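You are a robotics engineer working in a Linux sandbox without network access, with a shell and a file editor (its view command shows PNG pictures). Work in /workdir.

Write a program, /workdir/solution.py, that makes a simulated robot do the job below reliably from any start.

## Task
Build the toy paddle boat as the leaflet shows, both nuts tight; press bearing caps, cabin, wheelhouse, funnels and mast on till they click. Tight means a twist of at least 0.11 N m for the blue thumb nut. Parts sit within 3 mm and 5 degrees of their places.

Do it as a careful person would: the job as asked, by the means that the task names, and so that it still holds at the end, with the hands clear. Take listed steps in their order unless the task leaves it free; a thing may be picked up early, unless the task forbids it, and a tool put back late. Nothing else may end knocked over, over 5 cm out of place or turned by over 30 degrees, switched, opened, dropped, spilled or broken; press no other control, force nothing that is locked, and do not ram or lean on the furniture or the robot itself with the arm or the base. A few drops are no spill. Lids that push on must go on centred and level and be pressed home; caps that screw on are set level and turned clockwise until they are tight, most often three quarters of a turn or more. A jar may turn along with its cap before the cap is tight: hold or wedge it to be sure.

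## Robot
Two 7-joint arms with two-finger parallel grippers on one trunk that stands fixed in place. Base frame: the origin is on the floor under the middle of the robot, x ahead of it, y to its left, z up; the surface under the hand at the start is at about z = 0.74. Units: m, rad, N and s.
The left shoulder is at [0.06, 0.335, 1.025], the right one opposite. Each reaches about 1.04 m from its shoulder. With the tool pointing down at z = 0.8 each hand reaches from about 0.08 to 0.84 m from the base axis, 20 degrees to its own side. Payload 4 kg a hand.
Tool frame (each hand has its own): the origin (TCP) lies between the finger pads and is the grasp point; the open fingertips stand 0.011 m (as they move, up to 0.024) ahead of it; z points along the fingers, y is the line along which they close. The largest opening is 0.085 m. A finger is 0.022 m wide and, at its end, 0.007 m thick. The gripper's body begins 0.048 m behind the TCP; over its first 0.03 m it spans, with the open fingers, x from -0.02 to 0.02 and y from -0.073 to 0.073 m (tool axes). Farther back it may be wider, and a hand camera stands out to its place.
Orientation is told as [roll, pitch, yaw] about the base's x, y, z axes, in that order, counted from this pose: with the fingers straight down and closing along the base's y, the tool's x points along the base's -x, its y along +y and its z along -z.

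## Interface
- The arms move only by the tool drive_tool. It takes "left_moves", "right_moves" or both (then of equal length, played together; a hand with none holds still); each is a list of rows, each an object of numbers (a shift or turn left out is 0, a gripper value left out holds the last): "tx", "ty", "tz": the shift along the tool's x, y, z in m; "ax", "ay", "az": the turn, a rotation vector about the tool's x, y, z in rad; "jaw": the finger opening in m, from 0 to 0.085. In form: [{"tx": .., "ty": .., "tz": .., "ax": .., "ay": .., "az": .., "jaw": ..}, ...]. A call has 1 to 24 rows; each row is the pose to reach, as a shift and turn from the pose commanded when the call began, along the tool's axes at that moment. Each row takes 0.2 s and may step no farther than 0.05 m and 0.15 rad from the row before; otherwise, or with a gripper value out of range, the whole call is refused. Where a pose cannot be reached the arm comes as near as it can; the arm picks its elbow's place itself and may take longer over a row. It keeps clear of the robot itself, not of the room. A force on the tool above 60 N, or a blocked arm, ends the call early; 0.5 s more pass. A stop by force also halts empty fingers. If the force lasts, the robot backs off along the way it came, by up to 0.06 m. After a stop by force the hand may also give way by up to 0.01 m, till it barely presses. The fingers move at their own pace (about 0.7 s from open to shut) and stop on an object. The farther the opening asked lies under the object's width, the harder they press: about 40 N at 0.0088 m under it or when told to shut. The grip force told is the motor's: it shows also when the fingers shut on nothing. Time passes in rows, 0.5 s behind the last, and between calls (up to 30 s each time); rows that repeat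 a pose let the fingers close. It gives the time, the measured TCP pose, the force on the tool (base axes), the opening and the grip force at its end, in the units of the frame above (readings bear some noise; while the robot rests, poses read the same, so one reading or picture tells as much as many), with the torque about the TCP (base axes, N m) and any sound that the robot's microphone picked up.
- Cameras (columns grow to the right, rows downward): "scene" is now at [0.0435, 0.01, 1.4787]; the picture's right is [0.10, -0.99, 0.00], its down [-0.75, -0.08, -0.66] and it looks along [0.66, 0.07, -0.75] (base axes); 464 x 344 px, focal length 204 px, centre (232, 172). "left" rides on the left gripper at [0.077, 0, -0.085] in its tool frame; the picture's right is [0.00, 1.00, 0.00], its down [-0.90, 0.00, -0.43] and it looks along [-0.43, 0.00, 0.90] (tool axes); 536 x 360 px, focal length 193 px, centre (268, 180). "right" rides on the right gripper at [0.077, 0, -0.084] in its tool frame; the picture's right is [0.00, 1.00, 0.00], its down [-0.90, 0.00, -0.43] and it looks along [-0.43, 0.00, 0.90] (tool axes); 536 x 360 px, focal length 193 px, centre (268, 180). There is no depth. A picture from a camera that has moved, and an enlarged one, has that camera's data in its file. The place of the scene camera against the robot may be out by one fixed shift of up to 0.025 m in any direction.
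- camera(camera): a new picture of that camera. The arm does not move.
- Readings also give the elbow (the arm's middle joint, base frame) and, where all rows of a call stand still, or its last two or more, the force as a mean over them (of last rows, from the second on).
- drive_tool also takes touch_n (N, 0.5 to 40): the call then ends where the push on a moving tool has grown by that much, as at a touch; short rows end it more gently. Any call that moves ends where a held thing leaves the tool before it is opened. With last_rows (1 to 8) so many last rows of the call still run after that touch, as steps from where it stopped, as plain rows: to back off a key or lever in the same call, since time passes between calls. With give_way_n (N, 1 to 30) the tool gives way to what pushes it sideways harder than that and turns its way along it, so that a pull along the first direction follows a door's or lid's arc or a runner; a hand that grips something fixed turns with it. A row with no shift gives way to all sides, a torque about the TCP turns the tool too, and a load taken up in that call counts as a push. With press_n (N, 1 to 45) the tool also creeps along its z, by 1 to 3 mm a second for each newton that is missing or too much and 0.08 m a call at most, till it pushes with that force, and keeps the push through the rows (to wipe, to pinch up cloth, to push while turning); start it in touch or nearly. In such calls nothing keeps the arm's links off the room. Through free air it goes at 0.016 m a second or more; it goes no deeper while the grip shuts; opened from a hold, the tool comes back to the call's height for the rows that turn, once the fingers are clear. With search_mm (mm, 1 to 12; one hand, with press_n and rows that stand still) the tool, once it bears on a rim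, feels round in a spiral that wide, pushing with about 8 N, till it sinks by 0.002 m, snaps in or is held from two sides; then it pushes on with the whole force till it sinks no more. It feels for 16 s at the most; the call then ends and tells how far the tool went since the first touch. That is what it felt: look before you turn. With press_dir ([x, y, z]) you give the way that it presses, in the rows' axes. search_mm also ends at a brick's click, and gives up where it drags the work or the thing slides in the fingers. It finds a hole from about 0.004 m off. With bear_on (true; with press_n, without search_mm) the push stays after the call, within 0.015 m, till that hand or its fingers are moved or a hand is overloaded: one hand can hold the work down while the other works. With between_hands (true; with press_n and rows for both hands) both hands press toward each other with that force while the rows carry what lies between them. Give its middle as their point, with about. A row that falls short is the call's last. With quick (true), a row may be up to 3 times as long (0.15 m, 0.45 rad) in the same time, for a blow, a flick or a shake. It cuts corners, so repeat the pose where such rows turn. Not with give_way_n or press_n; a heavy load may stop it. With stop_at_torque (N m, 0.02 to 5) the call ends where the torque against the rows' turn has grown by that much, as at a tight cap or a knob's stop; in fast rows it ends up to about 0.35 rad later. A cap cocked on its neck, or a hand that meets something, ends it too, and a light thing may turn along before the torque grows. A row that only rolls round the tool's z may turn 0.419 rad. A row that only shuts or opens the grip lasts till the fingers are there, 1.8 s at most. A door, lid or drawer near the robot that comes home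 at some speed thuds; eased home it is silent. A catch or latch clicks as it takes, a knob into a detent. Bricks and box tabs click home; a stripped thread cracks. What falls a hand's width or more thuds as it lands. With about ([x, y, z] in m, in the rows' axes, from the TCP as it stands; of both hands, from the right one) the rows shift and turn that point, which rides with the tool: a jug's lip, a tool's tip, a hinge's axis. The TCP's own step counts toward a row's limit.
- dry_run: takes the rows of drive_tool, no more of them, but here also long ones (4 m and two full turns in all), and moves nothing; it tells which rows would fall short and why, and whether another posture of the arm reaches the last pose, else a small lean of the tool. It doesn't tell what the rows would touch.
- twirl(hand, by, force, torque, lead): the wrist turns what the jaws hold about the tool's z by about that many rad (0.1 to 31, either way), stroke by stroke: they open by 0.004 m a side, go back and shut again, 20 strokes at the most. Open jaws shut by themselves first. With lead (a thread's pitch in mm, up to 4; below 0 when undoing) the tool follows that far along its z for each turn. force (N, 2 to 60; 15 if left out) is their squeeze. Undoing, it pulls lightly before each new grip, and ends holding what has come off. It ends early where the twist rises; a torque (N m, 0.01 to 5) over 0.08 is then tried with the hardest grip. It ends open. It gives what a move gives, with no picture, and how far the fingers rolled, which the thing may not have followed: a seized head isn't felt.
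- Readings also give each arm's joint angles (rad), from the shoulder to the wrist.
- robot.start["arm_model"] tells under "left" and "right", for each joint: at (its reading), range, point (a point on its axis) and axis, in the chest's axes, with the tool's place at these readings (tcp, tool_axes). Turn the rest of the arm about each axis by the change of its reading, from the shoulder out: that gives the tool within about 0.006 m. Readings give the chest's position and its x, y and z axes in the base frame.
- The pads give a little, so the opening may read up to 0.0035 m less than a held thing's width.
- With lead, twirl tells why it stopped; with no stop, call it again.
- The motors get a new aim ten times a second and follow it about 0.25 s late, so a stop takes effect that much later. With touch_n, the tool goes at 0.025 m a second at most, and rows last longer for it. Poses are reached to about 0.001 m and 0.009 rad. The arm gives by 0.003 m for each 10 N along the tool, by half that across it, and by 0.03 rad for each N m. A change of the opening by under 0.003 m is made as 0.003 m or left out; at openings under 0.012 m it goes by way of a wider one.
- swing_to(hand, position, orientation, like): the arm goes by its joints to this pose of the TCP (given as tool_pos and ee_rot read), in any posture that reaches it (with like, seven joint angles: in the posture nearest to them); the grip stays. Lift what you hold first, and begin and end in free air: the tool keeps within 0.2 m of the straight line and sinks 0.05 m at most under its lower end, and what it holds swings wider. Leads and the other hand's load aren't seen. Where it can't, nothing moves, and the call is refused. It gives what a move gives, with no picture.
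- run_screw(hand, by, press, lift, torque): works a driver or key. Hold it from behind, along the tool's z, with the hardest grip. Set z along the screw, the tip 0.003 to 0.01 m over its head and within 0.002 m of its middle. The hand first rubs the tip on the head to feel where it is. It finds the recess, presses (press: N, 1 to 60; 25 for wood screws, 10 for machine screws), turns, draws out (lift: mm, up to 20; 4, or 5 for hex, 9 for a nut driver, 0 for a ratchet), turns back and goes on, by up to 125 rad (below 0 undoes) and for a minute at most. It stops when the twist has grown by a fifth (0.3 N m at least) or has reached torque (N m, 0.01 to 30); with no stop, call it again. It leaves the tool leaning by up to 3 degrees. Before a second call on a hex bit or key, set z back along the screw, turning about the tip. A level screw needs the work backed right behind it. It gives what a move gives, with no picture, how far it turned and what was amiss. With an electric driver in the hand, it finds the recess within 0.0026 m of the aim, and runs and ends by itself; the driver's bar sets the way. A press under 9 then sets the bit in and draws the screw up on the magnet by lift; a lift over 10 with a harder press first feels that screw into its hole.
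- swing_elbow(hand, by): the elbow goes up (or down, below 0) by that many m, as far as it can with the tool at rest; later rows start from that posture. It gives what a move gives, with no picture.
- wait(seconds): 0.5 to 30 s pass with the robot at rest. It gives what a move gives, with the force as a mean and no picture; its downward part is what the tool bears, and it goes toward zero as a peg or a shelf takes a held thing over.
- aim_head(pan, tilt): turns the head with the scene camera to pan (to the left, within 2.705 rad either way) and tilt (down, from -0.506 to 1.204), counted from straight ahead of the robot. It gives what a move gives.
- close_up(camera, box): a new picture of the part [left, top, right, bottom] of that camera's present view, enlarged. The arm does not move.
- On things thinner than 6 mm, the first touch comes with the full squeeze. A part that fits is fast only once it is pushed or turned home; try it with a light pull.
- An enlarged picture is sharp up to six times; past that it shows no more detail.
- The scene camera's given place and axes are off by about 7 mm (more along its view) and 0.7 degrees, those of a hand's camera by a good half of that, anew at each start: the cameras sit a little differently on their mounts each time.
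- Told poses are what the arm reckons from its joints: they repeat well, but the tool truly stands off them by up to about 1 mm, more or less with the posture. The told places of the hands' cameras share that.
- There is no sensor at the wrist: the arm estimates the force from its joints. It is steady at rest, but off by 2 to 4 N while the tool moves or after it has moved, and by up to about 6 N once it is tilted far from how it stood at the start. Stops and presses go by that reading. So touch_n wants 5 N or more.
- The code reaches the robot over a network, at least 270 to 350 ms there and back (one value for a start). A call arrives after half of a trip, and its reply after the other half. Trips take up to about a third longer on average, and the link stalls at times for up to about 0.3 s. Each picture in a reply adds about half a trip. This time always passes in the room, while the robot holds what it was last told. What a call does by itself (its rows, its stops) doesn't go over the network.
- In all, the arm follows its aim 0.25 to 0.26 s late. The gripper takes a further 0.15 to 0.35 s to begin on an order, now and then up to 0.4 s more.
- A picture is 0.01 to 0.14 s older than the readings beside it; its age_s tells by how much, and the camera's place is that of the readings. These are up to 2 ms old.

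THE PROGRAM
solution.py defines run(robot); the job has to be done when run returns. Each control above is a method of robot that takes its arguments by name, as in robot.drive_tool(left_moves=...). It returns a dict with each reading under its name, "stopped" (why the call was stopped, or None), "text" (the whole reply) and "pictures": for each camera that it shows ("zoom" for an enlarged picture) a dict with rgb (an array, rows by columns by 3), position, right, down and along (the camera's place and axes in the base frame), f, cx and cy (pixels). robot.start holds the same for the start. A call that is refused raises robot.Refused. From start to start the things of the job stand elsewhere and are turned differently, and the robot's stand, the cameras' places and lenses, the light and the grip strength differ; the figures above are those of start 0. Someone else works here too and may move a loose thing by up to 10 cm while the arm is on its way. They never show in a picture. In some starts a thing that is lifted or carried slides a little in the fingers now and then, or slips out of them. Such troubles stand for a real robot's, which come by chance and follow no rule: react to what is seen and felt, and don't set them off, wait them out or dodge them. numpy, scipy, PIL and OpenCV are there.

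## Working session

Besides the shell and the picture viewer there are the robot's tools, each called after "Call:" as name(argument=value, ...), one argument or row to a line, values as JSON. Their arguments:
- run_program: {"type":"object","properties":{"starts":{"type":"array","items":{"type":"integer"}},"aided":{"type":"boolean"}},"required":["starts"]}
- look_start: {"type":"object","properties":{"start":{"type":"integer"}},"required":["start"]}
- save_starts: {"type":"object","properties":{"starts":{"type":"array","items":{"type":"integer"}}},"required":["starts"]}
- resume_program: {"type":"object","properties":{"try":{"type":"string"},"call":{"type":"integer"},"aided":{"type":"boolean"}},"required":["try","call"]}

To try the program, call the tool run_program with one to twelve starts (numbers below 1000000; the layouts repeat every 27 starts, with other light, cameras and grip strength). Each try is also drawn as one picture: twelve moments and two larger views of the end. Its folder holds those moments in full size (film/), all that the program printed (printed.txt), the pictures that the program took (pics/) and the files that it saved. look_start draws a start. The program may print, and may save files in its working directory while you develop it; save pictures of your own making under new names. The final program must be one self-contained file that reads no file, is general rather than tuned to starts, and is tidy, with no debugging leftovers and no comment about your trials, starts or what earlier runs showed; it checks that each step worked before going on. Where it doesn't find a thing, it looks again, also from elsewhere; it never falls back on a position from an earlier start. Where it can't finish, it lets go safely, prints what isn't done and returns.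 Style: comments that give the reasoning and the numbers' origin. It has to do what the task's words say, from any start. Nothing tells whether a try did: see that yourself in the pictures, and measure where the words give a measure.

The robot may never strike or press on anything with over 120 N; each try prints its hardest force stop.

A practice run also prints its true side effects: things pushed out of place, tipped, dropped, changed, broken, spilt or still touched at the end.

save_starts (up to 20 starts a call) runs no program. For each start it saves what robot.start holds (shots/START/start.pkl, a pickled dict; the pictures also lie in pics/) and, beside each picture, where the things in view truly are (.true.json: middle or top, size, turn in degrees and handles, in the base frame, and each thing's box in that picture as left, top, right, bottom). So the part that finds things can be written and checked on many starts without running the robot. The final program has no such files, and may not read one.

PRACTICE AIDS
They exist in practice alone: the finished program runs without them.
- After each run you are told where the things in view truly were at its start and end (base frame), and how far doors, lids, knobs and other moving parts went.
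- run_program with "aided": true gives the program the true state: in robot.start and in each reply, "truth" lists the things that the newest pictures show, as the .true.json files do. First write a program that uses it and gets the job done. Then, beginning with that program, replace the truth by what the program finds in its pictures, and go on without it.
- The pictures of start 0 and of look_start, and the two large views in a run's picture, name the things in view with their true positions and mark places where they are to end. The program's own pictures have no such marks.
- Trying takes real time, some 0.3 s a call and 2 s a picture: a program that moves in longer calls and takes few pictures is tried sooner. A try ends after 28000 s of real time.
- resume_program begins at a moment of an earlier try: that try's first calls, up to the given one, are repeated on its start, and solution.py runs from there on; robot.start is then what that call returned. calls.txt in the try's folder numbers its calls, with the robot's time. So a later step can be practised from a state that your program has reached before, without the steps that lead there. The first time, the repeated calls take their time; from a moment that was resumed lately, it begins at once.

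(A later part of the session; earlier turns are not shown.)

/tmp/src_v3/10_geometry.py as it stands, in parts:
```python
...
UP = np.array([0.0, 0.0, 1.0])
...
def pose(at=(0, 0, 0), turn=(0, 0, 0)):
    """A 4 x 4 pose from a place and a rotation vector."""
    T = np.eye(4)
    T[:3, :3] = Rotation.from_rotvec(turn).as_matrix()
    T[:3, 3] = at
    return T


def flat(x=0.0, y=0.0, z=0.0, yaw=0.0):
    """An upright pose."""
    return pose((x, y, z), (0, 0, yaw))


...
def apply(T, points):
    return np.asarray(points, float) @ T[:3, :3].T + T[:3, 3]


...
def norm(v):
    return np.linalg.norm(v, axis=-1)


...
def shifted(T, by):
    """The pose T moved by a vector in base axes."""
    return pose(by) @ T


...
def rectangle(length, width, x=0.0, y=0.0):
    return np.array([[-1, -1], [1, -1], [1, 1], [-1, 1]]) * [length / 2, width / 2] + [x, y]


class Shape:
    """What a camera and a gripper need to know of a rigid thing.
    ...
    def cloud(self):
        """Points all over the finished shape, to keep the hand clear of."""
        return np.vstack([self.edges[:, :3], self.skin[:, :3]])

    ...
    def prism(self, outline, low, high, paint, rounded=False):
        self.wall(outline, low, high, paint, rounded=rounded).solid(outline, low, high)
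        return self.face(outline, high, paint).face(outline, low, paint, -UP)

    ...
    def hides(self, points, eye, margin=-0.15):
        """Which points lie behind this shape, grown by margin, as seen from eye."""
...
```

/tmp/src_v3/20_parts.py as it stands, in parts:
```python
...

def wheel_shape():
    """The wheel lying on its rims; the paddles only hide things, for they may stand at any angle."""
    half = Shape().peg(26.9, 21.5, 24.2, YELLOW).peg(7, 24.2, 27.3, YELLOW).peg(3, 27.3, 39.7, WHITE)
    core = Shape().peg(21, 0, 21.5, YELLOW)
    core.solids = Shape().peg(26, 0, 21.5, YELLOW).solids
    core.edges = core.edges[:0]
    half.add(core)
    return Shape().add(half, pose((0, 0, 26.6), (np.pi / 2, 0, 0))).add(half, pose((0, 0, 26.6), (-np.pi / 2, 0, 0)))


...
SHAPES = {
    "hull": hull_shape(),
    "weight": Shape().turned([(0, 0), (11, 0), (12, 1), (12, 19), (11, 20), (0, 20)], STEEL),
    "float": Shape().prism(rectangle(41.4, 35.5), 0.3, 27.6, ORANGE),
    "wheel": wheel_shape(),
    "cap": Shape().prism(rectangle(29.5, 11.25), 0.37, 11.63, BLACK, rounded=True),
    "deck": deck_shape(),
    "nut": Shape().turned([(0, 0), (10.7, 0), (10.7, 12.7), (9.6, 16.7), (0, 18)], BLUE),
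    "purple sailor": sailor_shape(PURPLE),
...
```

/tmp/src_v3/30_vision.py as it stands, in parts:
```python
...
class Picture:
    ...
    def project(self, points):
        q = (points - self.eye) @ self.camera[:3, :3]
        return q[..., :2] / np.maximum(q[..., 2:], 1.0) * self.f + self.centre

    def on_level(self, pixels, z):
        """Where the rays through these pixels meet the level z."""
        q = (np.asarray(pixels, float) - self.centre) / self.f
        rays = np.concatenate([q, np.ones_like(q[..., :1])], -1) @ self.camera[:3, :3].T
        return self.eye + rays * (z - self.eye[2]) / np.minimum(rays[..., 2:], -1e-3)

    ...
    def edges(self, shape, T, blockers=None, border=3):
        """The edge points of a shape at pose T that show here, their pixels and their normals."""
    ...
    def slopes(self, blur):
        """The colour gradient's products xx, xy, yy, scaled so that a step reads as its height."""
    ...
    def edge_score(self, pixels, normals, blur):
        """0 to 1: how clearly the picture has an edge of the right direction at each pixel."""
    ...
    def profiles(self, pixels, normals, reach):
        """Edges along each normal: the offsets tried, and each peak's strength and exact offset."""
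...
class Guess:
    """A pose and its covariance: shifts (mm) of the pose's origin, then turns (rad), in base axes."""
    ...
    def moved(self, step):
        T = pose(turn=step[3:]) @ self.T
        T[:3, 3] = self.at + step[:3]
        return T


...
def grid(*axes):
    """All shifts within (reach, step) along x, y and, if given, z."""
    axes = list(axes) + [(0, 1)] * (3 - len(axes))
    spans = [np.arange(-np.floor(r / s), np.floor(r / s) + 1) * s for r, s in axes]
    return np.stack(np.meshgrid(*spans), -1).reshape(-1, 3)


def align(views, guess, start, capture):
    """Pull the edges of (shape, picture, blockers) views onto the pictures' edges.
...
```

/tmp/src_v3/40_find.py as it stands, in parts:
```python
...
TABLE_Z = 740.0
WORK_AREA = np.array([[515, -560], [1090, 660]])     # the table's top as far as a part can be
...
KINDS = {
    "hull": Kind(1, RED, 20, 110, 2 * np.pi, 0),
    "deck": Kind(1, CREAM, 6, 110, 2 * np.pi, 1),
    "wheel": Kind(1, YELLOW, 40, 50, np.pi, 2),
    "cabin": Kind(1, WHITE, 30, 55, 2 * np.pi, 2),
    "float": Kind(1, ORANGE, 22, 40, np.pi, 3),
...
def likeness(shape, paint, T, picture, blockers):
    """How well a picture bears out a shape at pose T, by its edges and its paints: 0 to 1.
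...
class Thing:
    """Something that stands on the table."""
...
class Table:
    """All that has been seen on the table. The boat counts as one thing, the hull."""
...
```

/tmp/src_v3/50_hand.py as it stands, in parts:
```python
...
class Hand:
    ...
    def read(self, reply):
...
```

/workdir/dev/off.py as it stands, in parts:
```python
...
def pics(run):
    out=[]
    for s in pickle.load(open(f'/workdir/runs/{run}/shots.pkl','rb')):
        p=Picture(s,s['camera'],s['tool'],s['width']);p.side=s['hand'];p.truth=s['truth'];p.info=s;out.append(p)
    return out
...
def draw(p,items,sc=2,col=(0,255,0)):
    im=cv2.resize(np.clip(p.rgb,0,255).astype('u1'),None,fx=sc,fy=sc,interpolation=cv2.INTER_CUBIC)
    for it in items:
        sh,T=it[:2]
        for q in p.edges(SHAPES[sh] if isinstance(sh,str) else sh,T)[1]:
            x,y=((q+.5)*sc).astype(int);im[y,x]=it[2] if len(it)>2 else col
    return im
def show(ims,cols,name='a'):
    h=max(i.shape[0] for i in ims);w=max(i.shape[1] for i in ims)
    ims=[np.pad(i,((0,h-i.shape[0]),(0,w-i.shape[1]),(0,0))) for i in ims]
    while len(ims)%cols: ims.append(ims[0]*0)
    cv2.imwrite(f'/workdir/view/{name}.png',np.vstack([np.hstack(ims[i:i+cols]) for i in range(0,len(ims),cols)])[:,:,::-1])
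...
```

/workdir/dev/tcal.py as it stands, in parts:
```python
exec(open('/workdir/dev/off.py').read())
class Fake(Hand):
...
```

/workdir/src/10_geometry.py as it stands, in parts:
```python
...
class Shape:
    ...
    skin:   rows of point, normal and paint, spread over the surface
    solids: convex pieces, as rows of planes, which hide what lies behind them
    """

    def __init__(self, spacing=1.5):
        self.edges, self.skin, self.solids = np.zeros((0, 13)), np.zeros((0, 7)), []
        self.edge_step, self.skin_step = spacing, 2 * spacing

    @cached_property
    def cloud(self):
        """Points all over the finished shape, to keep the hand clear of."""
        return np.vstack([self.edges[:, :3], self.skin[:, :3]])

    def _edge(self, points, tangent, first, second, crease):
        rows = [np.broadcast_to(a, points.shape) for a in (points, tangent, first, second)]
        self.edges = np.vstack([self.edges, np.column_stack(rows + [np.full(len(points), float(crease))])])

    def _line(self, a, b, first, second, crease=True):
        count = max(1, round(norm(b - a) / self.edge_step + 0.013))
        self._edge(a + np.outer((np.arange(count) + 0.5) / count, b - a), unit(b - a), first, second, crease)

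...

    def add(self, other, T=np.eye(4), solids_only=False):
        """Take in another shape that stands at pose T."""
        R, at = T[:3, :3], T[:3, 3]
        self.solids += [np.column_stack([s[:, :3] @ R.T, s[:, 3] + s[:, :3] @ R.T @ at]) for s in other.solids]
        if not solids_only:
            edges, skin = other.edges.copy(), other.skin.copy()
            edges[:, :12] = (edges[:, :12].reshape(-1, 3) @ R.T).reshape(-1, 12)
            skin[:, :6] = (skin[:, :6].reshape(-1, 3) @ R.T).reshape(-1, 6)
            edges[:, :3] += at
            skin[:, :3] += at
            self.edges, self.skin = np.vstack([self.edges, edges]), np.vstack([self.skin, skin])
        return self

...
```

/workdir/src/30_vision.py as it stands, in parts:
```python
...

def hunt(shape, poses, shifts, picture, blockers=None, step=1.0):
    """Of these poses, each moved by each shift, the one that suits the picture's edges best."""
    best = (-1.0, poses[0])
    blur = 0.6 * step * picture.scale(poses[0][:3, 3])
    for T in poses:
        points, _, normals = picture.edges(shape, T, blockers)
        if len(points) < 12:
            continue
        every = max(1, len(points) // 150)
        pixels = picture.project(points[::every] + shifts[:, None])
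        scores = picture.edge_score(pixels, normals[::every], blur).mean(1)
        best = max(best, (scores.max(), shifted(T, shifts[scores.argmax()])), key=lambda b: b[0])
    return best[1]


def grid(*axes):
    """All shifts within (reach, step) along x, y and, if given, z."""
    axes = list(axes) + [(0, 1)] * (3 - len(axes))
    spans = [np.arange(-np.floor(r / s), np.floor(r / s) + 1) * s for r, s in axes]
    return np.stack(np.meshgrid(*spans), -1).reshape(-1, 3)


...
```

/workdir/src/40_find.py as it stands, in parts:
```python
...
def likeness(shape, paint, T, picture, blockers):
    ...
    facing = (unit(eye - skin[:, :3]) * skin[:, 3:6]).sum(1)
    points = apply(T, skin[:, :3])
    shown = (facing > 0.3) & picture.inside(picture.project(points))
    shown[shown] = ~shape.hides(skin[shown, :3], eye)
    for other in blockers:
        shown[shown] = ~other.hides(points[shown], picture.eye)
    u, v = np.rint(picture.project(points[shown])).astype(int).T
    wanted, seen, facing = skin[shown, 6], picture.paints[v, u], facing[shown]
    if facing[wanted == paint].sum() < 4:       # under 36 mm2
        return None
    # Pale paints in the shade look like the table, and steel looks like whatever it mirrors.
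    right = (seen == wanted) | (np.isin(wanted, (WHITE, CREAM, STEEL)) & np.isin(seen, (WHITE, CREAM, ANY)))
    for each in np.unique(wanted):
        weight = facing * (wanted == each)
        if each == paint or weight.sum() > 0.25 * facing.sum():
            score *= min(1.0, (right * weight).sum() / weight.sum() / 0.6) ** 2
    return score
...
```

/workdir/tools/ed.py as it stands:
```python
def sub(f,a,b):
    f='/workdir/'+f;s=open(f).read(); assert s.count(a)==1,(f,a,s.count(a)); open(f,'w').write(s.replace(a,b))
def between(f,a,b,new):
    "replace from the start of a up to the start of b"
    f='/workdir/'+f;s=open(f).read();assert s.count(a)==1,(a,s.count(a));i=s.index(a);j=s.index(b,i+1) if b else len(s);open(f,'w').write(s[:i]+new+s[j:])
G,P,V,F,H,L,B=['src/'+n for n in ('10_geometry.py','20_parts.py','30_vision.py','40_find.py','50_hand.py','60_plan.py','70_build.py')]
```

View /workdir/view/a.png

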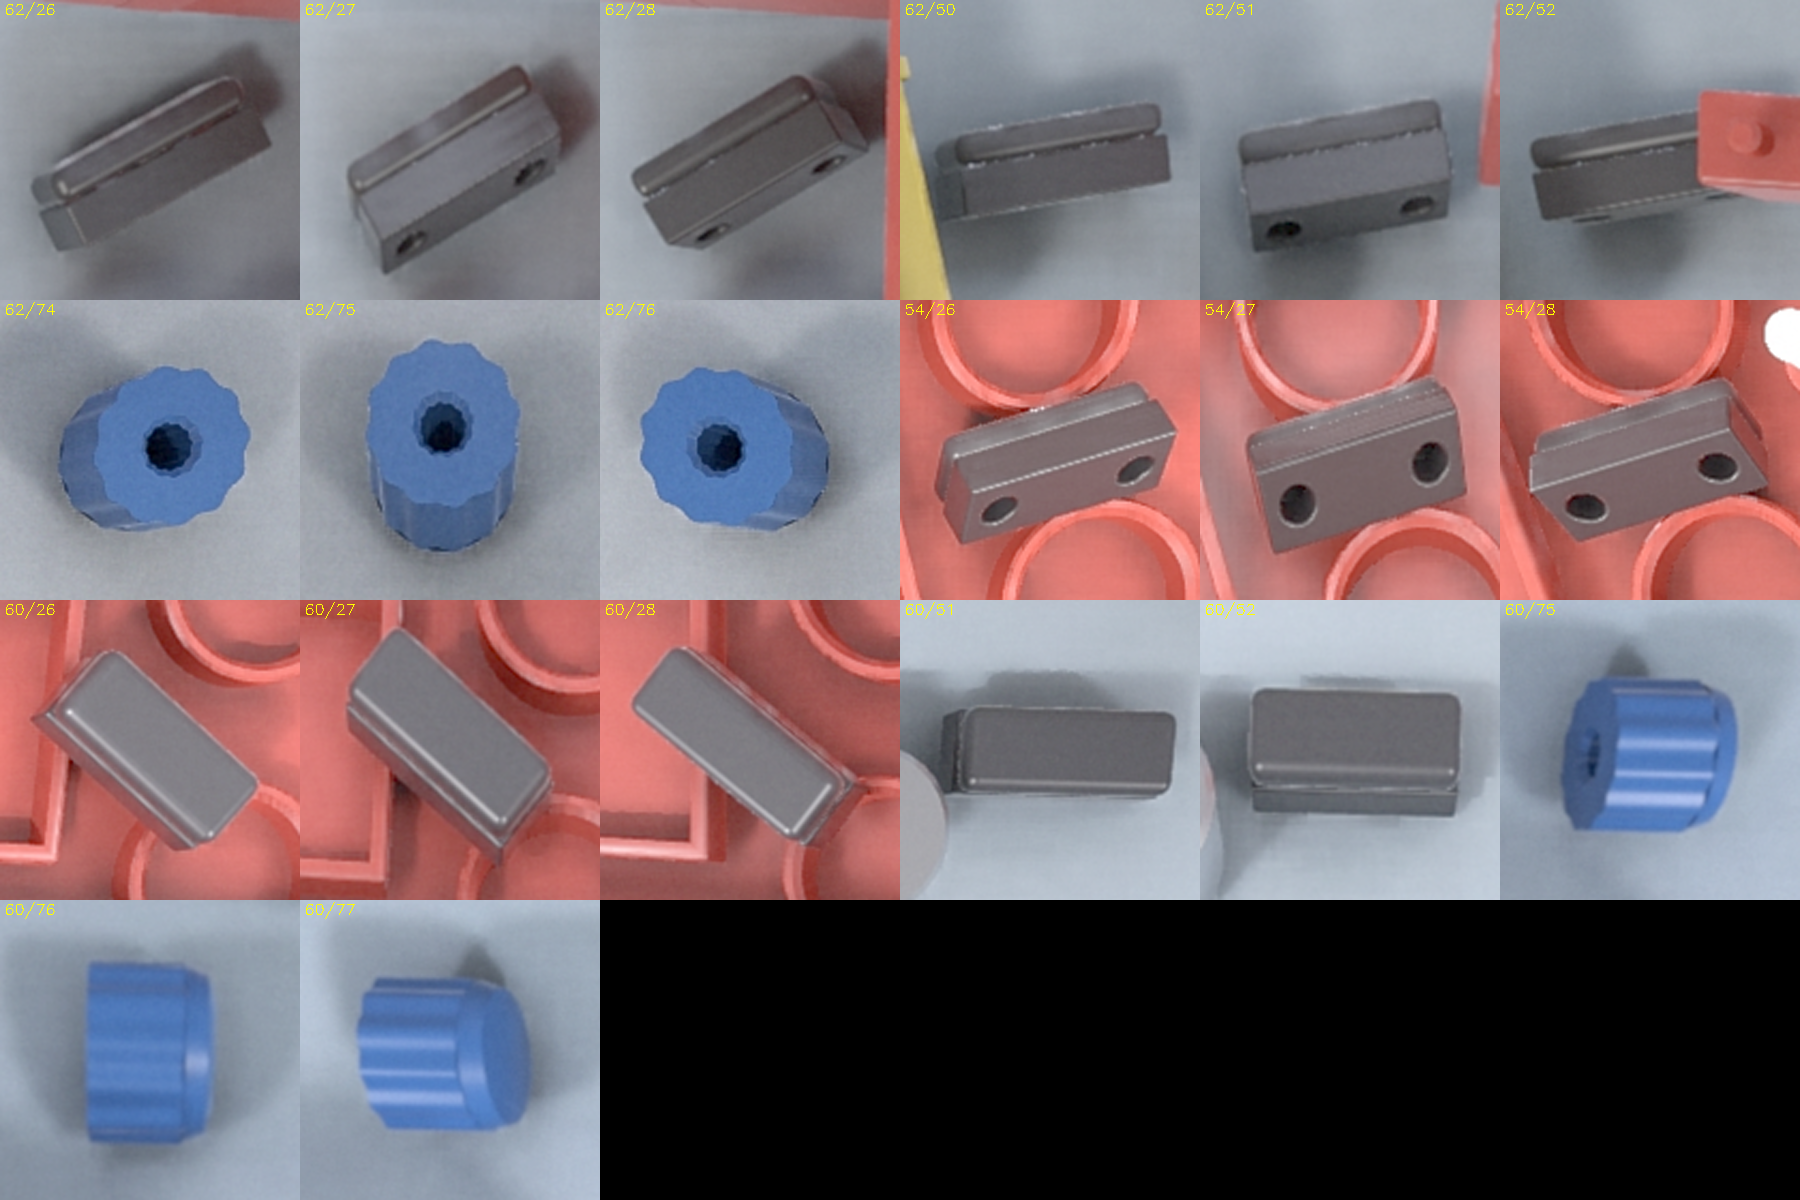

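```bash
cd /workdir && python3 - <<'E'
exec(open('tools/ed.py').read())
sub(G,'''    def _edge(self, points''','''    @cached_property
    def middle(self):
        return (self.cloud.min(0) + self.cloud.max(0)) / 2

    def _edge(self, points''')
sub(G,'''    def add(self, other, T''','''    def socket(self, radius, x=0.0, z=0.0):
        """The mouth of a hole in the underside."""
        return self.turned([(radius - 1, z - 0.1), (radius, z - 0.1), (radius, z + 0.1)], ANY, x, solid=False)

    def add(self, other, T''')
sub(P,'''def wheel_shape():''','''def cap_shape():
    s = Shape().prism(rectangle(29.7, 11.6), 0.2, 7.3, BLACK).socket(2.7, -10, 0.2).socket(2.7, 10, 0.2)
    return s.prism(rectangle(29.3, 11.1), 7.3, 11.63, BLACK, rounded=True)


def wheel_shape():''')
sub(P,'''    "cap": Shape().prism(rectangle(29.5, 11.25), 0.37, 11.63, BLACK, rounded=True),''','''    "cap": cap_shape(),''')
sub(P,'''(9.6, 16.7), (0, 18)], BLUE),''','''(9.6, 16.7), (0, 18)], BLUE).socket(3.4),''')
E
cat > src/45_stray.py <<'E'


# ---------------------------------------------------------------- finding a part that has fallen

def oddness(picture, kind, things, hiders):
    """How much each pixel looks like a piece of this kind that no known thing accounts for."""
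    bare, seen = 255, picture.paints
    expected = np.full(seen.shape, bare, np.uint8)
    points = np.vstack([apply(t.T, t.shape.skin[:, :3]) for t in things] + [picture.eye - UP])
    paints = np.concatenate([t.shape.skin[:, 6] for t in things] + [[bare]])
    pixels, scale = np.rint(picture.project(points)).astype(int), picture.f / (picture.eye[2] - TABLE_Z - 30)
    for k in np.argsort(-norm(points[:-1] - picture.eye)):      # far to near, so that the near covers the far
        cv2.circle(expected, pixels[k].tolist(), int(2.3 * scale + 1), int(paints[k]), -1)

    def near(mask):
        return cv2.dilate(mask.astype(np.uint8), np.ones((int(5 * scale) | 1,) * 2, np.uint8)) > 0

    if kind == "weight":    # no paint of its own: edges on the bare table, or a hole in the hull's red
        step = np.sqrt(picture.slopes(0.7 * scale)[..., ::2].sum(2))
        odd = (step > 25) & ~near(expected != bare) | (seen != RED) & ~near(expected != RED)
    else:
        odd = np.zeros(seen.shape, bool)
        for paint in set(SHAPES[kind].skin[:, 6]) - {ANY}:
            odd |= (seen == paint) & ~near(np.isin(expected, (paint, STEEL, ANY)))
    coarse = np.stack(np.meshgrid(*(np.arange(2, n, 4) for n in picture.size)), -1)
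    ground = picture.on_level(coarse.reshape(-1, 2), TABLE_Z)
    blind = ((ground[:, :2] < WORK_AREA[0] - 15) | (ground[:, :2] > WORK_AREA[1])).any(1)
    for hider in hiders:
        blind |= hider.hides(ground, picture.eye, margin=3.0)
    odd &= cv2.resize(blind.reshape(coarse.shape[:2]).astype(np.uint8), picture.size) == 0
    return cv2.GaussianBlur(odd.astype(np.float32), (0, 0), 0.2 * np.ptp(SHAPES[kind].cloud, axis=0).mean() * scale)


def odd_places(views):
    """Places worth a close look, likeliest first, from (picture, oddness) pairs."""
    peaks = []
    for picture, heat in views:
        v, u = np.nonzero((heat > 0.1) & (heat == cv2.dilate(heat, np.ones((15, 15), np.uint8))))
        peaks += zip(heat[v, u], picture.on_level(np.column_stack([u, v]), TABLE_Z + 20))
    places = []
    for _, place in sorted(peaks, key=lambda peak: -peak[0]):
        if all(norm(place - other) > 40 for other in places):
            places.append(place)
    return places


def odd_middle(views, place):
    """The point near a place, on the table or on the boat, where the views' odd patches cross."""
    points = place + grid((54, 3), (54, 3), (54, 3)) + (0, 0, 38)
    votes = sum(np.sqrt(cv2.remap(heat, picture.project(points).astype(np.float32).reshape(37, -1, 2), None,
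                                  cv2.INTER_LINEAR)).ravel() for picture, heat in views)
    return points[votes > 0.97 * votes.max()].mean(0) if votes.max() > 0 else place


def attitudes(period, step):
    """Turns that cover every way a part can lie, about step (rad) apart."""
    turns = []
    for lean in np.linspace(0, np.pi, 2 * round(np.pi / 2 / step) + 1):
        for heading in np.linspace(0, 2 * np.pi, max(1, round(2 * np.pi * np.sin(lean) / step)), False):
            for spin in np.linspace(0, period, 4 * round(period / step / 4), False) if period else [0]:
                turns.append(flat(yaw=heading) @ pose(turn=(0, lean, 0)) @ flat(yaw=spin))
    return turns


def evidence(shape, T, views):
    """What the pictures' edges say for a pose: each edge point that shows counts for or against it.

    A sum, not a mean, so that holes and seams tell one face of a part from another.
    """
    total = 0.0
    for picture, blockers in views:
        _, pixels, normals = picture.edges(shape, T, blockers)
        if len(pixels):
            strength, offsets = picture.profiles(pixels, normals, 4)
            faint = (strength * (np.abs(offsets) < 1.6)).max(1)
            total += (faint / (faint + 3) - 0.4).sum()
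    return total


def sight(kind, middle, views):
    """The part that lies any way round at about this point, from (picture, blockers) views."""
    shape, period = SHAPES[kind], KINDS[kind].period
    radius = norm(shape.cloud - shape.middle).max()

    def rank(poses, reach, step, count):
        shifts, ranked = grid(*[(reach, step)] * 3), []
        for T in poses:
            scores = sum(edge_match(shape, T, shifts, picture, [], step) for picture, _ in views)
            ranked.append((scores.max(), shifted(T, shifts[scores.argmax()])))
        return [T for _, T in sorted(ranked, key=lambda r: -r[0])[:count]]

    def turned(T, R):
        return T @ pose(shape.middle) @ R @ pose(-shape.middle)

    coarse = max(2.0, radius / 10)
    poses = rank([turned(pose(middle - shape.middle), R) for R in attitudes(period, 0.39)], 3 * coarse, coarse, 16)
    nudges = [pose(turn=turn) for turn in grid((0.14, 0.13), (0.14, 0.13), (0.14 * bool(period), 0.13))]
    best = (-np.inf, None)
    for T in poses:
        T = rank([turned(T, R) for R in nudges], coarse, coarse / 2, 1)[0]
        for capture in (coarse / 1.5, 0.6):
            guess = Guess(T, [3, 3, 3, 0.15, 0.15, 0.15 if period else 1e-4], T[:3, :3])
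            T = guess.moved(align([(shape, *view) for view in views], guess, T, capture)[0])
        scores = [likeness(shape, None, T, *view) for view in views]
        score = np.mean([s for s in scores if s is not None] or [0])
        note("   pose", score, evidence(shape, T, views), np.degrees(np.arccos(T[2, 2])), apply(T, shape.middle))
        best = max(best, (np.sqrt(score) * evidence(shape, T, views), Thing(kind, shape, T, score)), key=lambda b: b[0])
    return best[1]
E
python3 - <<'E'
exec(open('/workdir/tools/ed.py').read())
between(V,"def hunt(","def grid(",'''def edge_match(shape, T, shifts, picture, blockers, step):
    """How well the picture's edges suit the shape at T moved by each shift; step is how far off it may be."""
    points, _, normals = picture.edges(shape, T, blockers)
    if len(points) < 12:
        return np.zeros(len(shifts))
    every = max(1, len(points) // 150)
    pixels = picture.project(points[::every] + shifts[:, None])
    return picture.edge_score(pixels, normals[::every], 0.6 * step * picture.scale(T[:3, 3])).mean(1)


def hunt(shape, poses, shifts, picture, blockers=None, step=1.0):
    """Of these poses, each moved by each shift, the one that suits the picture's edges best."""
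    best = (0.0, poses[0])
    for T in poses:
        scores = edge_match(shape, T, shifts, picture, blockers, step)
        best = max(best, (scores.max(), shifted(T, shifts[scores.argmax()])), key=lambda b: b[0])
    return best[1]


''')
sub(F,"    if facing[wanted == paint].sum() < 4:       # under 36 mm2","    if facing[wanted == paint if paint is not None else ...].sum() < 4:     # under 36 mm2")
E
cat > dev/tstray.py <<'E'
exec(open('/workdir/dev/off.py').read())
import os
def note(*a):
    if os.environ.get('V'): print(*[round(float(x),2) if isinstance(x,(float,np.floating)) else x for x in a])
def table_of(st):
    t=Table(st['leaflet']);whole=Shape()
    for k,T in st['fitted']: whole.add(SHAPES[k],T)
    t.shapes['hull']=whole;t.left=st['left'];t.things=[Thing(k,t.shapes[k],T,s) for k,T,s in st['things']];return t
ims=[];only=os.environ.get('K','').split(',')
for run in sys.argv[2:]:
    P=pics(run);groups={};found=[]
    for i,p in enumerate(P):
        if p.info.get('role',[0])[0]=='close': groups.setdefault((p.info['role'][1],tuple(p.info['at'].round())),[]).append(p)
    for (kind,at),ps in groups.items():
        if only!=[''] and kind not in only: continue
        t0=time.time();table=table_of(ps[0].info['state']);table.things+=found;place=np.array([at[0]+8,at[1]-8,760.])
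        wide=P[P.index(ps[0])-2];wide.paints
        for p in ps: p.table_tint=wide.table_tint
        heats=[(p,oddness(p,kind,table.things,[p.hand,table.leaflet.body])) for p in ps]
        mid=odd_middle(heats,place)
        views=[(p,table.blockers(p,mid,table.things)) for p in ps]
        s=sight(kind,mid,views)
        if s.score>0.2: found.append(s)
        print(run,kind,'mid',mid-np.array(at),'score %.2f'%s.score,'ev %.0f'%evidence(s.shape,s.T,views),'tilt %.0f'%np.degrees(np.arccos(s.T[2,2])),apply(s.T,s.shape.middle)-at,'low %.1f'%(s.points[:,2].min()-740),'%.0fs'%(time.time()-t0),flush=True)
        im=cv2.resize(draw(ps[1],[(s.shape,s.T)],1)[:,60:476],None,fx=.8,fy=.8,interpolation=cv2.INTER_AREA);cv2.putText(im,f'{run[-2:]} {kind} {s.score:.2f}',(4,14),0,.5,(255,255,0));ims.append(im)
show(ims,6,sys.argv[1])
E
export OMP_NUM_THREADS=1 OPENBLAS_NUM_THREADS=1; (timeout 560 python3 dev/tstray.py a 023_start55 023_start57 > /tmp/a.txt 2>&1 &  timeout 560 python3 dev/tstray.py b 023_start54 023_start60 023_start62 > /tmp/b.txt 2>&1; wait); cat /tmp/a.txt /tmp/b.txt
```

```text
023_start55 cap mid [ 0.67 -0.67  4.22] score 0.32 ev 113 tilt 2 [ 0.9  -0.61 -1.  ] low 2.9 14s
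023_start55 float mid [ 0.86 -0.34  4.29] score 0.56 ev 287 tilt 90 [ 0.88 -0.02 -0.2 ] low 0.0 18s
023_start55 weight mid [15.2 -3.5 -1.8] score 0.26 ev 66 tilt 161 [ 3.92 -0.55 -1.96] low -5.0 4s
023_start55 wheel mid [ 2.54  0.85 -1.26] score 0.65 ev 387 tilt 94 [ 0.62  0.19 -0.49] low -0.5 22s
023_start55 nut mid [0.11 0.41 0.24] score 0.43 ev 95 tilt 90 [ 0.52  0.87 -1.37] low -1.1 2s
023_start55 cabin mid [ 2.16 -5.32 -8.14] score 0.64 ev 266 tilt 158 [ 0.75 -0.71 -0.97] low -5.0 33s
023_start55 funnel mid [-16.   46.   57.5] score 0.01 ev 7 tilt 93 [-21.    51.74  54.34] low 43.1 4s
023_start55 mast mid [ 9.8 -9.2  9. ] score 0.41 ev 110 tilt 100 [20.4   2.47  4.82] low -4.8 5s
023_start55 deck mid [ 6.17  8.06 13.55] score 0.37 ev 254 tilt 180 [ 21.33  16.34 -12.51] low -12.9 35s
023_start57 weight mid [0.37 0.83 8.69] score 0.66 ev 158 tilt 179 [ 0.08  0.41 -0.22] low 3.6 3s
023_start57 float mid [-1.    0.54  6.44] score 0.54 ev 242 tilt 90 [-0.19 -0.49 -0.39] low -0.4 17s
023_start57 weight mid [ 0.6  -2.7   4.35] score 0.30 ev 124 tilt 90 [-0.24 -0.78 -0.39] low -0.4 3s
023_start57 wheel mid [2.67 3.02 0.18] score 0.60 ev 298 tilt 39 [0.04 0.08 0.77] low 6.2 21s
023_start57 nut mid [1.16 0.4  2.72] score 0.44 ev 86 tilt 90 [1.12 1.15 3.52] low 3.8 2s
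023_start57 cabin mid [0.28 2.54 7.86] score 0.52 ev 529 tilt 1 [-0.67 -0.54  1.11] low 0.2 36s
023_start57 funnel mid [ 11.17 -60.58  14.67] score 0.61 ev 118 tilt 88 [ 11.41 -68.74  12.41] low 2.4 3s
023_start57 mast mid [16.82  5.06 10.35] score 0.31 ev 60 tilt 108 [23.15 16.5   5.79] low -6.6 4s
023_start57 deck mid [-6.15 -4.37 24.61] score 0.73 ev 191 tilt 180 [ 1.78  0.83 -7.69] low -7.8 23s
023_start54 cap mid [ 0.39  0.89 -2.32] score 0.43 ev 255 tilt 128 [-1.22 -0.05 -0.44] low 3.6 14s
023_start54 weight mid [-2.6  2.4  5. ] score 0.28 ev 115 tilt 63 [-1.53  0.2   0.01] low 4.3 3s
023_start60 cap mid [0.38 0.54 4.19] score 0.44 ev 175 tilt 2 [ 0.51  0.55 -0.93] low 9.9 14s
023_start60 weight mid [-1.75  1.5   9.75] score 0.18 ev 20 tilt 163 [0.35 4.03 4.21] low 7.5 4s
023_start60 float mid [ 0.13 -0.6   5.98] score 0.64 ev 210 tilt 89 [-0.59 -0.53  0.49] low 0.5 16s
023_start60 cap mid [ 1.02 -0.41  2.84] score 0.49 ev 181 tilt 3 [-0.17 -0.38  0.32] low 0.2 12s
023_start60 weight mid [23.  17.5 -4.5] score 0.11 ev 8 tilt 105 [ 15.74  23.64 -15.31] low -19.2 3s
023_start60 wheel mid [1.51 0.49 1.97] score 0.67 ev 311 tilt 172 [ 0.    0.6  -0.08] low 8.7 22s
023_start60 nut mid [-0.07  0.87  1.27] score 0.46 ev 100 tilt 90 [-0.43  0.01 -0.33] low -0.0 2s
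023_start60 cabin mid [11.97 -1.74 -7.74] score 0.60 ev 311 tilt 179 [ 1.38 -0.46 -1.26] low -0.6 32s
023_start60 funnel mid [-12.  10. 107.] score 0.00 ev -20 tilt 135 [-15.31  13.41 110.6 ] low 89.9 3s
023_start60 mast mid [-20.85  10.92   9.31] score 0.30 ev 41 tilt 106 [-31.31  20.68   5.43] low -6.1 4s
023_start60 deck mid [-44.78  46.    30.  ] score 0.00 ev 8 tilt 98 [-49.28  50.4   49.32] low 6.4 34s
023_start62 cap mid [-13.02  -5.23   6.92] score 0.23 ev 116 tilt 88 [-5.62 -1.71 -1.04] low -1.2 11s
023_start62 weight mid [0.8  0.64 8.96] score 0.65 ev 96 tilt 1 [-0.59  0.39 -1.65] low 2.2 3s
023_start62 float mid [-0.03  1.26 -2.66] score 0.58 ev 220 tilt 91 [-1.09  0.74 -1.33] low 9.6 15s
023_start62 cap mid [-8.52  7.55  4.65] score 0.30 ev 96 tilt 9 [-1.52  1.26 -1.1 ] low -3.1 14s
023_start62 weight mid [12.09  5.09 -1.64] score 0.34 ev 68 tilt 174 [ 0.65  0.19 -2.05] low -3.1 3s
023_start62 wheel mid [ 1.85  1.82 -3.26] score 0.63 ev 347 tilt 126 [-1.22  1.51 -1.31] low 9.2 22s
023_start62 nut mid [-0.78  1.11  4.44] score 0.56 ev 128 tilt 180 [-0.42  1.24 -0.22] low -0.2 2s
023_start62 cabin mid [-1.94  3.42  5.67] score 0.60 ev 349 tilt 169 [-0.04 -0.59 -9.65] low -7.3 31s
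023_start62 funnel mid [-0.44  6.47  0.55] score 0.34 ev 171 tilt 180 [-0.49  6.47  0.5 ] low 2.5 3s
023_start62 mast mid [-21.   -28.67  43.33] score 0.22 ev 24 tilt 106 [-33.72 -22.63  37.27] low 25.7 4s
023_start62 deck mid [ 3.38  7.54 16.21] score 0.00 ev 166 tilt 180 [10.32 11.95 -9.66] low -9.8 36s
```

View /workdir/view/a.png

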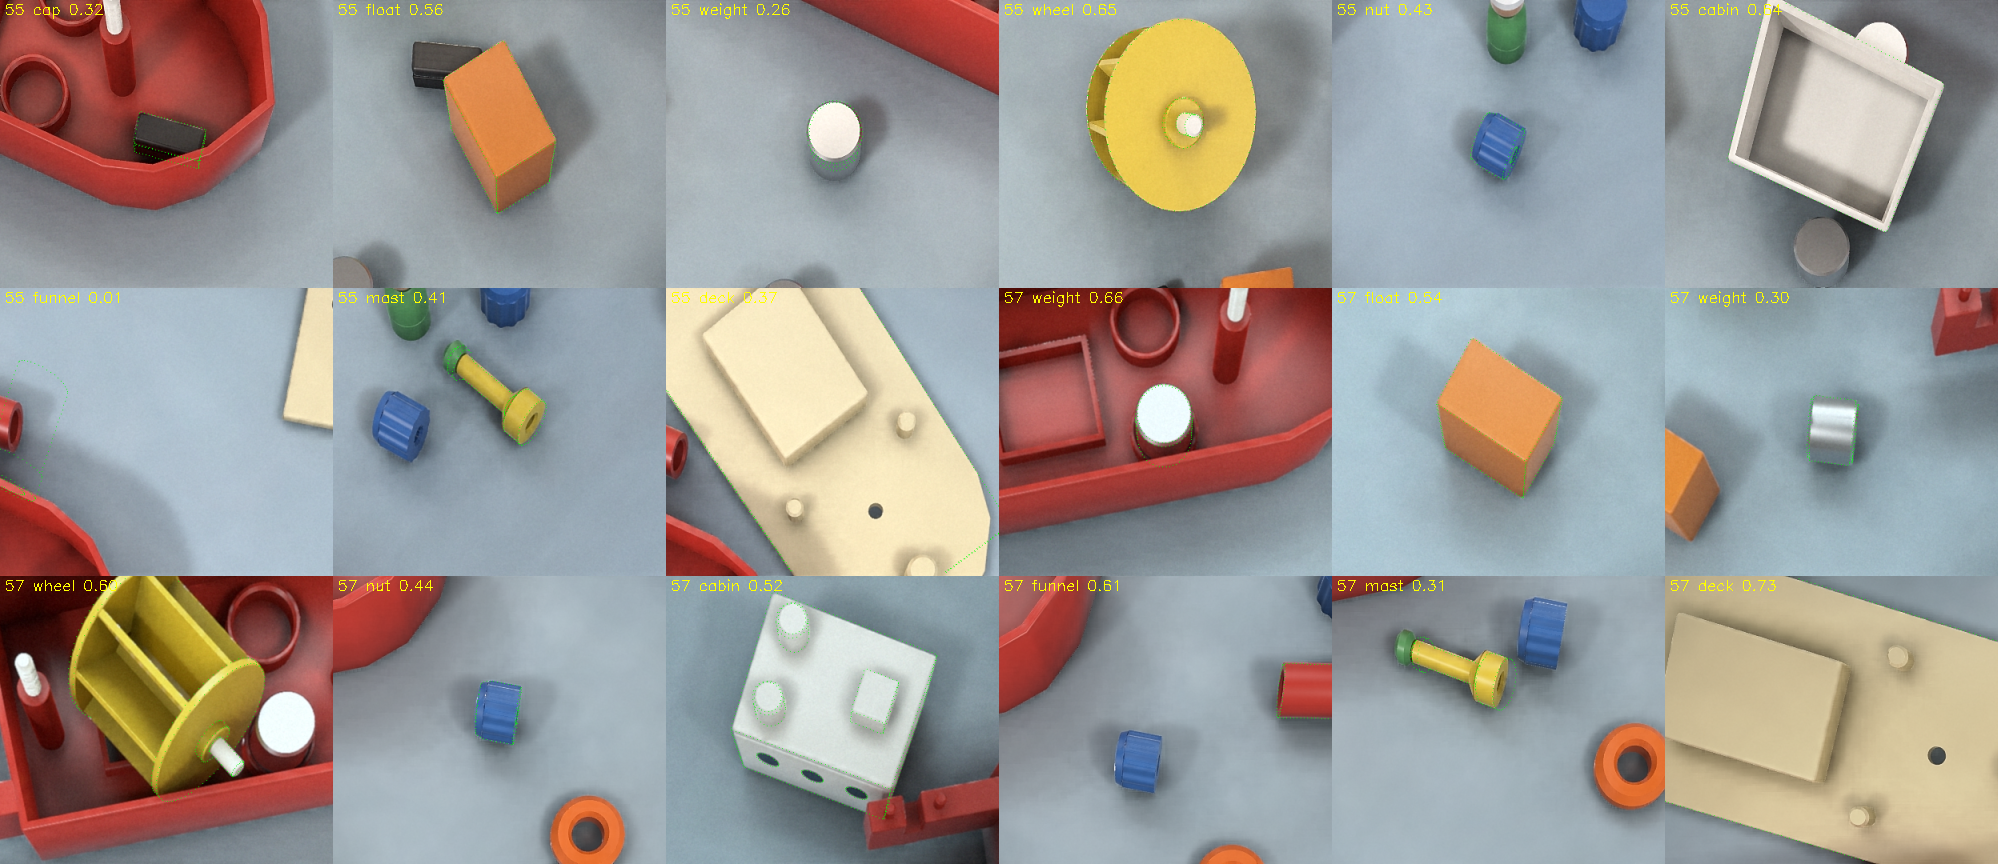

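View /workdir/view/b.png

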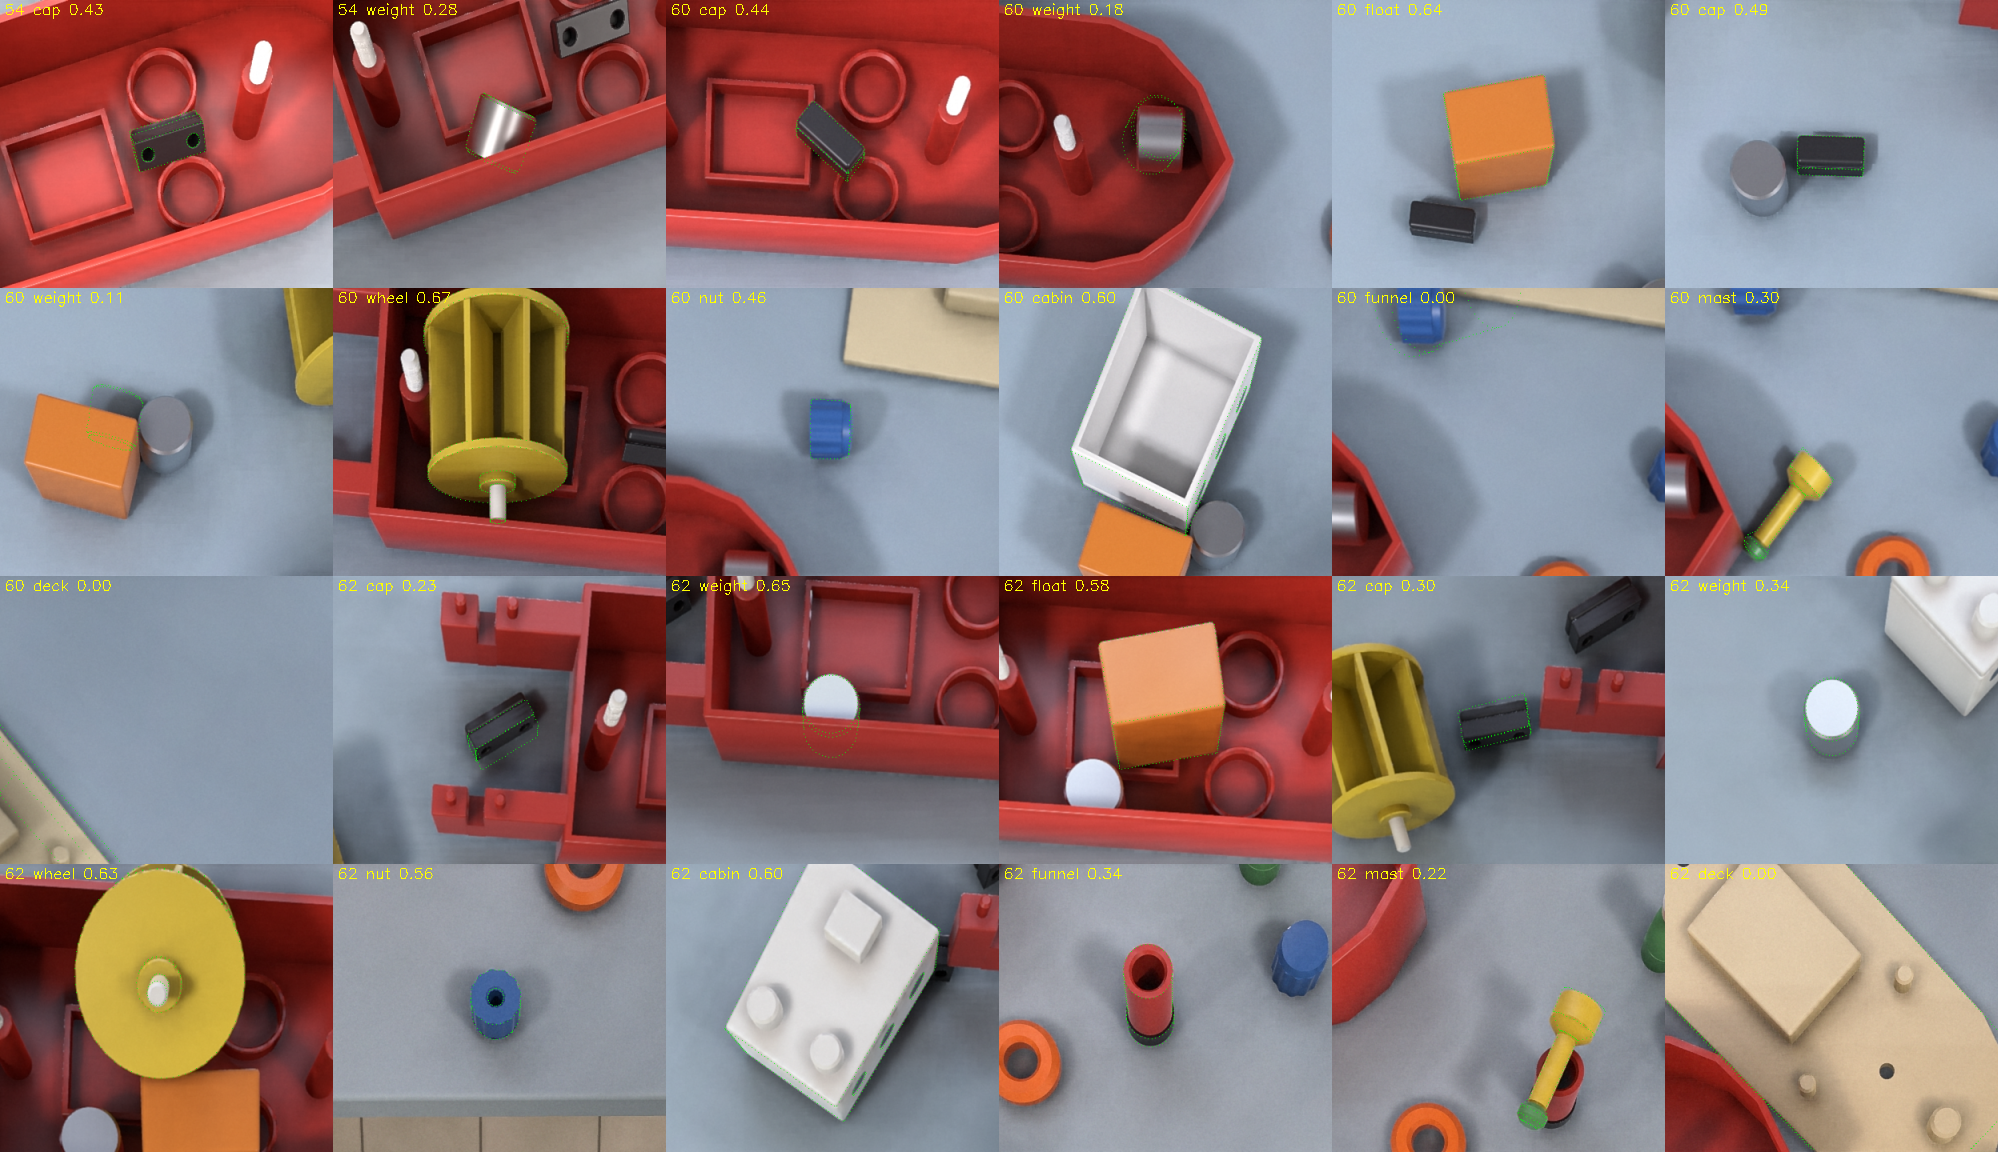

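```bash
cd /workdir && python3 - <<'E'
exec(open('/workdir/tools/ed.py').read())
S='src/45_stray.py'
sub(S,"4 * round(period / step / 4)","2 * round(period / step / 2)")
between(S,"def sight(",None,'''def sight(kind, middle, views):
    """The part that lies any way round at about this point, from (picture, blockers) views."""
    shape, period = SHAPES[kind], KINDS[kind].period
    coarse = max(2.5, norm(shape.cloud - shape.middle).max() / 10)
    nudges = [pose(turn=turn) for turn in grid((0.14, 0.13), (0.14, 0.13), (0.14 * bool(period), 0.13))]

    def rank(T, turns, reach, step):
        """T turned about the part's middle in these ways and shifted to suit the edges, best first."""
        ranked = []
        for R in turns:
            P, shifts = T @ pose(shape.middle) @ R @ pose(-shape.middle), grid(*[(reach, step)] * 3)
            sunk = TABLE_Z - apply(P, shape.cloud)[:, 2].min()
            shifts[:, 2] += max(0, sunk - 1 + reach * 0.999 // step * 0)
            shifts = shifts[shifts[:, 2] > sunk - 1 - step]
            scores = sum(edge_match(shape, P, shifts, picture, [], step) for picture, _ in views)
            ranked.append((scores.max(), shifted(P, shifts[scores.argmax()])))
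        return [P for _, P in sorted(ranked, key=lambda r: -r[0])]

    def polish(T):
        T = rank(T, nudges, coarse, coarse / 2)[0]
        for capture in (coarse / 1.5, 0.6):
            guess = Guess(T, [3, 3, 3, 0.15, 0.15, 0.15 if period else 1e-4], T[:3, :3])
            T = guess.moved(align([(shape, *view) for view in views], guess, T, capture)[0])
        scores = [likeness(shape, None, T, *view) for view in views]
        thing = Thing(kind, shape, T, np.mean([s for s in scores if s is not None] or [0]))
        note("   pose", thing.score, evidence(shape, T, views), np.degrees(np.arccos(T[2, 2])), apply(T, shape.middle))
        return np.sqrt(thing.score) * evidence(shape, T, views), thing

    poses = rank(pose(middle - shape.middle - 4 * UP), attitudes(period, 0.39), 4 * coarse, coarse)
    best = max(map(polish, poses[:12]), key=lambda b: b[0])
    # Boxes and drums have nearly the same outline after a quarter or a half turn.
    poses = rank(best[1].T, attitudes(period, np.pi / 2), 3 * coarse, coarse / 1.5)
    return max([best] + [polish(T) for T in poses[:12]], key=lambda b: b[0])[1]
''')
sub(S,"            shifts[:, 2] += max(0, sunk - 1 + reach * 0.999 // step * 0)\n","            shifts[:, 2] += max(0, sunk)\n")
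sub(V,"every = max(1, len(points) // 150)","every = max(1, len(points) // (150 if len(shifts) < 500 else 80))")
E
python3 - <<'E'
exec(open('/workdir/dev/off.py').read())
ims=[]
for run,idx in (('023_start55',(97,98,99)),('023_start57',(82,83,84))):
    P=pics(run)
    for i in idx:
        p=P[i];u,v=p.project(p.info['at']+(20,8,5)).astype(int);r=int(35*p.scale(p.info['at']))
        ims.append(cv2.resize(p.rgb[max(v-r,0):v+r,max(u-r,0):u+r].astype('u1'),(560,560),interpolation=cv2.INTER_CUBIC))
show(ims,3,'c')
E
export OMP_NUM_THREADS=1 OPENBLAS_NUM_THREADS=1; (K=cap,weight,mast,nut,funnel timeout 560 python3 dev/tstray.py a 023_start55 023_start57 023_start54 > /tmp/a.txt 2>&1 &  K=cap,weight,mast,nut,funnel,cabin timeout 560 python3 dev/tstray.py b  023_start60 023_start62 > /tmp/b.txt 2>&1; wait); cat /tmp/a.txt /tmp/b.txt
```

```text
023_start55 cap mid [ 0.67 -0.67  4.22] score 0.32 ev 115 tilt 2 [ 0.9  -0.6  -1.01] low 2.9 17s
023_start55 weight mid [15.2 -3.5 -1.8] score 0.43 ev 172 tilt 180 [ 0.48 -0.55 -0.21] low -0.2 4s
023_start55 nut mid [0.11 0.41 0.24] score 0.43 ev 95 tilt 90 [ 0.52  0.87 -1.37] low -1.1 3s
023_start55 funnel mid [-16.   46.   57.5] score 0.08 ev 5 tilt 172 [-14.61  66.91  27.78] low 7.5 5s
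023_start55 mast mid [ 9.8 -9.2  9. ] score 0.52 ev 201 tilt 94 [20.29  3.61  7.14] low -0.8 5s
023_start57 weight mid [0.37 0.83 8.69] score 0.66 ev 166 tilt 180 [ 0.14  0.49 -0.27] low 3.6 4s
023_start57 weight mid [ 0.6  -2.7   4.35] score 0.23 ev 46 tilt 92 [-3.94 -0.05 -0.26] low -0.5 4s
023_start57 nut mid [1.16 0.4  2.72] score 0.43 ev 79 tilt 90 [1.24 0.26 1.28] low 1.6 3s
023_start57 funnel mid [ 11.17 -60.58  14.67] score 0.63 ev 119 tilt 88 [ 11.42 -68.75  12.37] low 2.3 4s
023_start57 mast mid [16.82  5.06 10.35] score 0.46 ev 167 tilt 94 [22.37 20.04  8.72] low 0.7 5s
023_start54 cap mid [ 0.39  0.89 -2.32] score 0.43 ev 255 tilt 128 [-1.22 -0.05 -0.44] low 3.6 19s
023_start54 weight mid [-2.6  2.4  5. ] score 0.22 ev 7 tilt 143 [-1.73  1.06 -2.58] low 1.8 4s
023_start60 cap mid [0.38 0.54 4.19] score 0.44 ev 177 tilt 1 [ 0.52  0.56 -0.98] low 10.0 18s
023_start60 weight mid [-1.75  1.5   9.75] score 0.33 ev 149 tilt 90 [0.63 1.05 0.84] low 4.8 5s
023_start60 cap mid [ 1.02 -0.41  2.84] score 0.48 ev 173 tilt 4 [-0.14 -0.26  0.31] low -0.3 18s
023_start60 weight mid [17.38 12.25 -2.25] score 0.05 ev -3 tilt 92 [ 7.79 22.37 12.56] low 10.3 3s
023_start60 nut mid [-0.07  0.87  1.27] score 0.46 ev 99 tilt 90 [-0.43  0.01 -0.33] low -0.0 3s
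023_start60 cabin mid [11.97 -1.74 -7.74] score 0.58 ev 338 tilt 179 [ 1.39 -0.44 -1.31] low -1.3 47s
023_start60 funnel mid [-12.  10. 107.] score 0.00 ev -21 tilt 136 [-15.42  12.95 110.93] low 90.0 5s
023_start60 mast mid [-20.85  10.92   9.31] score 0.34 ev 111 tilt 90 [-33.18  21.48   6.93] low -2.0 5s
023_start62 cap mid [-13.02  -5.23   6.92] score 0.34 ev 164 tilt 91 [-1.47  0.45 -1.68] low -1.5 19s
023_start62 weight mid [0.8  0.64 8.96] score 0.66 ev 96 tilt 179 [-0.62  0.38 -1.65] low 2.2 5s
023_start62 cap mid [-8.52  7.55  4.65] score 0.30 ev 189 tilt 90 [-1.62  1.34 -3.77] low -3.6 19s
023_start62 weight mid [12.09  5.09 -1.64] score 0.37 ev 112 tilt 180 [-0.95  0.93 -0.48] low -0.6 4s
023_start62 nut mid [-0.78  1.11  4.44] score 0.56 ev 124 tilt 180 [-0.43  1.27 -0.22] low -0.2 3s
023_start62 cabin mid [-3.63  5.93  4.33] score 0.55 ev 600 tilt 10 [-1.28  0.32 -0.68] low -1.1 47s
023_start62 funnel mid [-0.44  6.47  0.55] score 0.34 ev 170 tilt 180 [-0.49  6.47  0.49] low 2.5 4s
023_start62 mast mid [-21.   -28.67  43.33] score 0.53 ev 167 tilt 89 [-36.76 -21.89  42.6 ] low 33.2 5s
```

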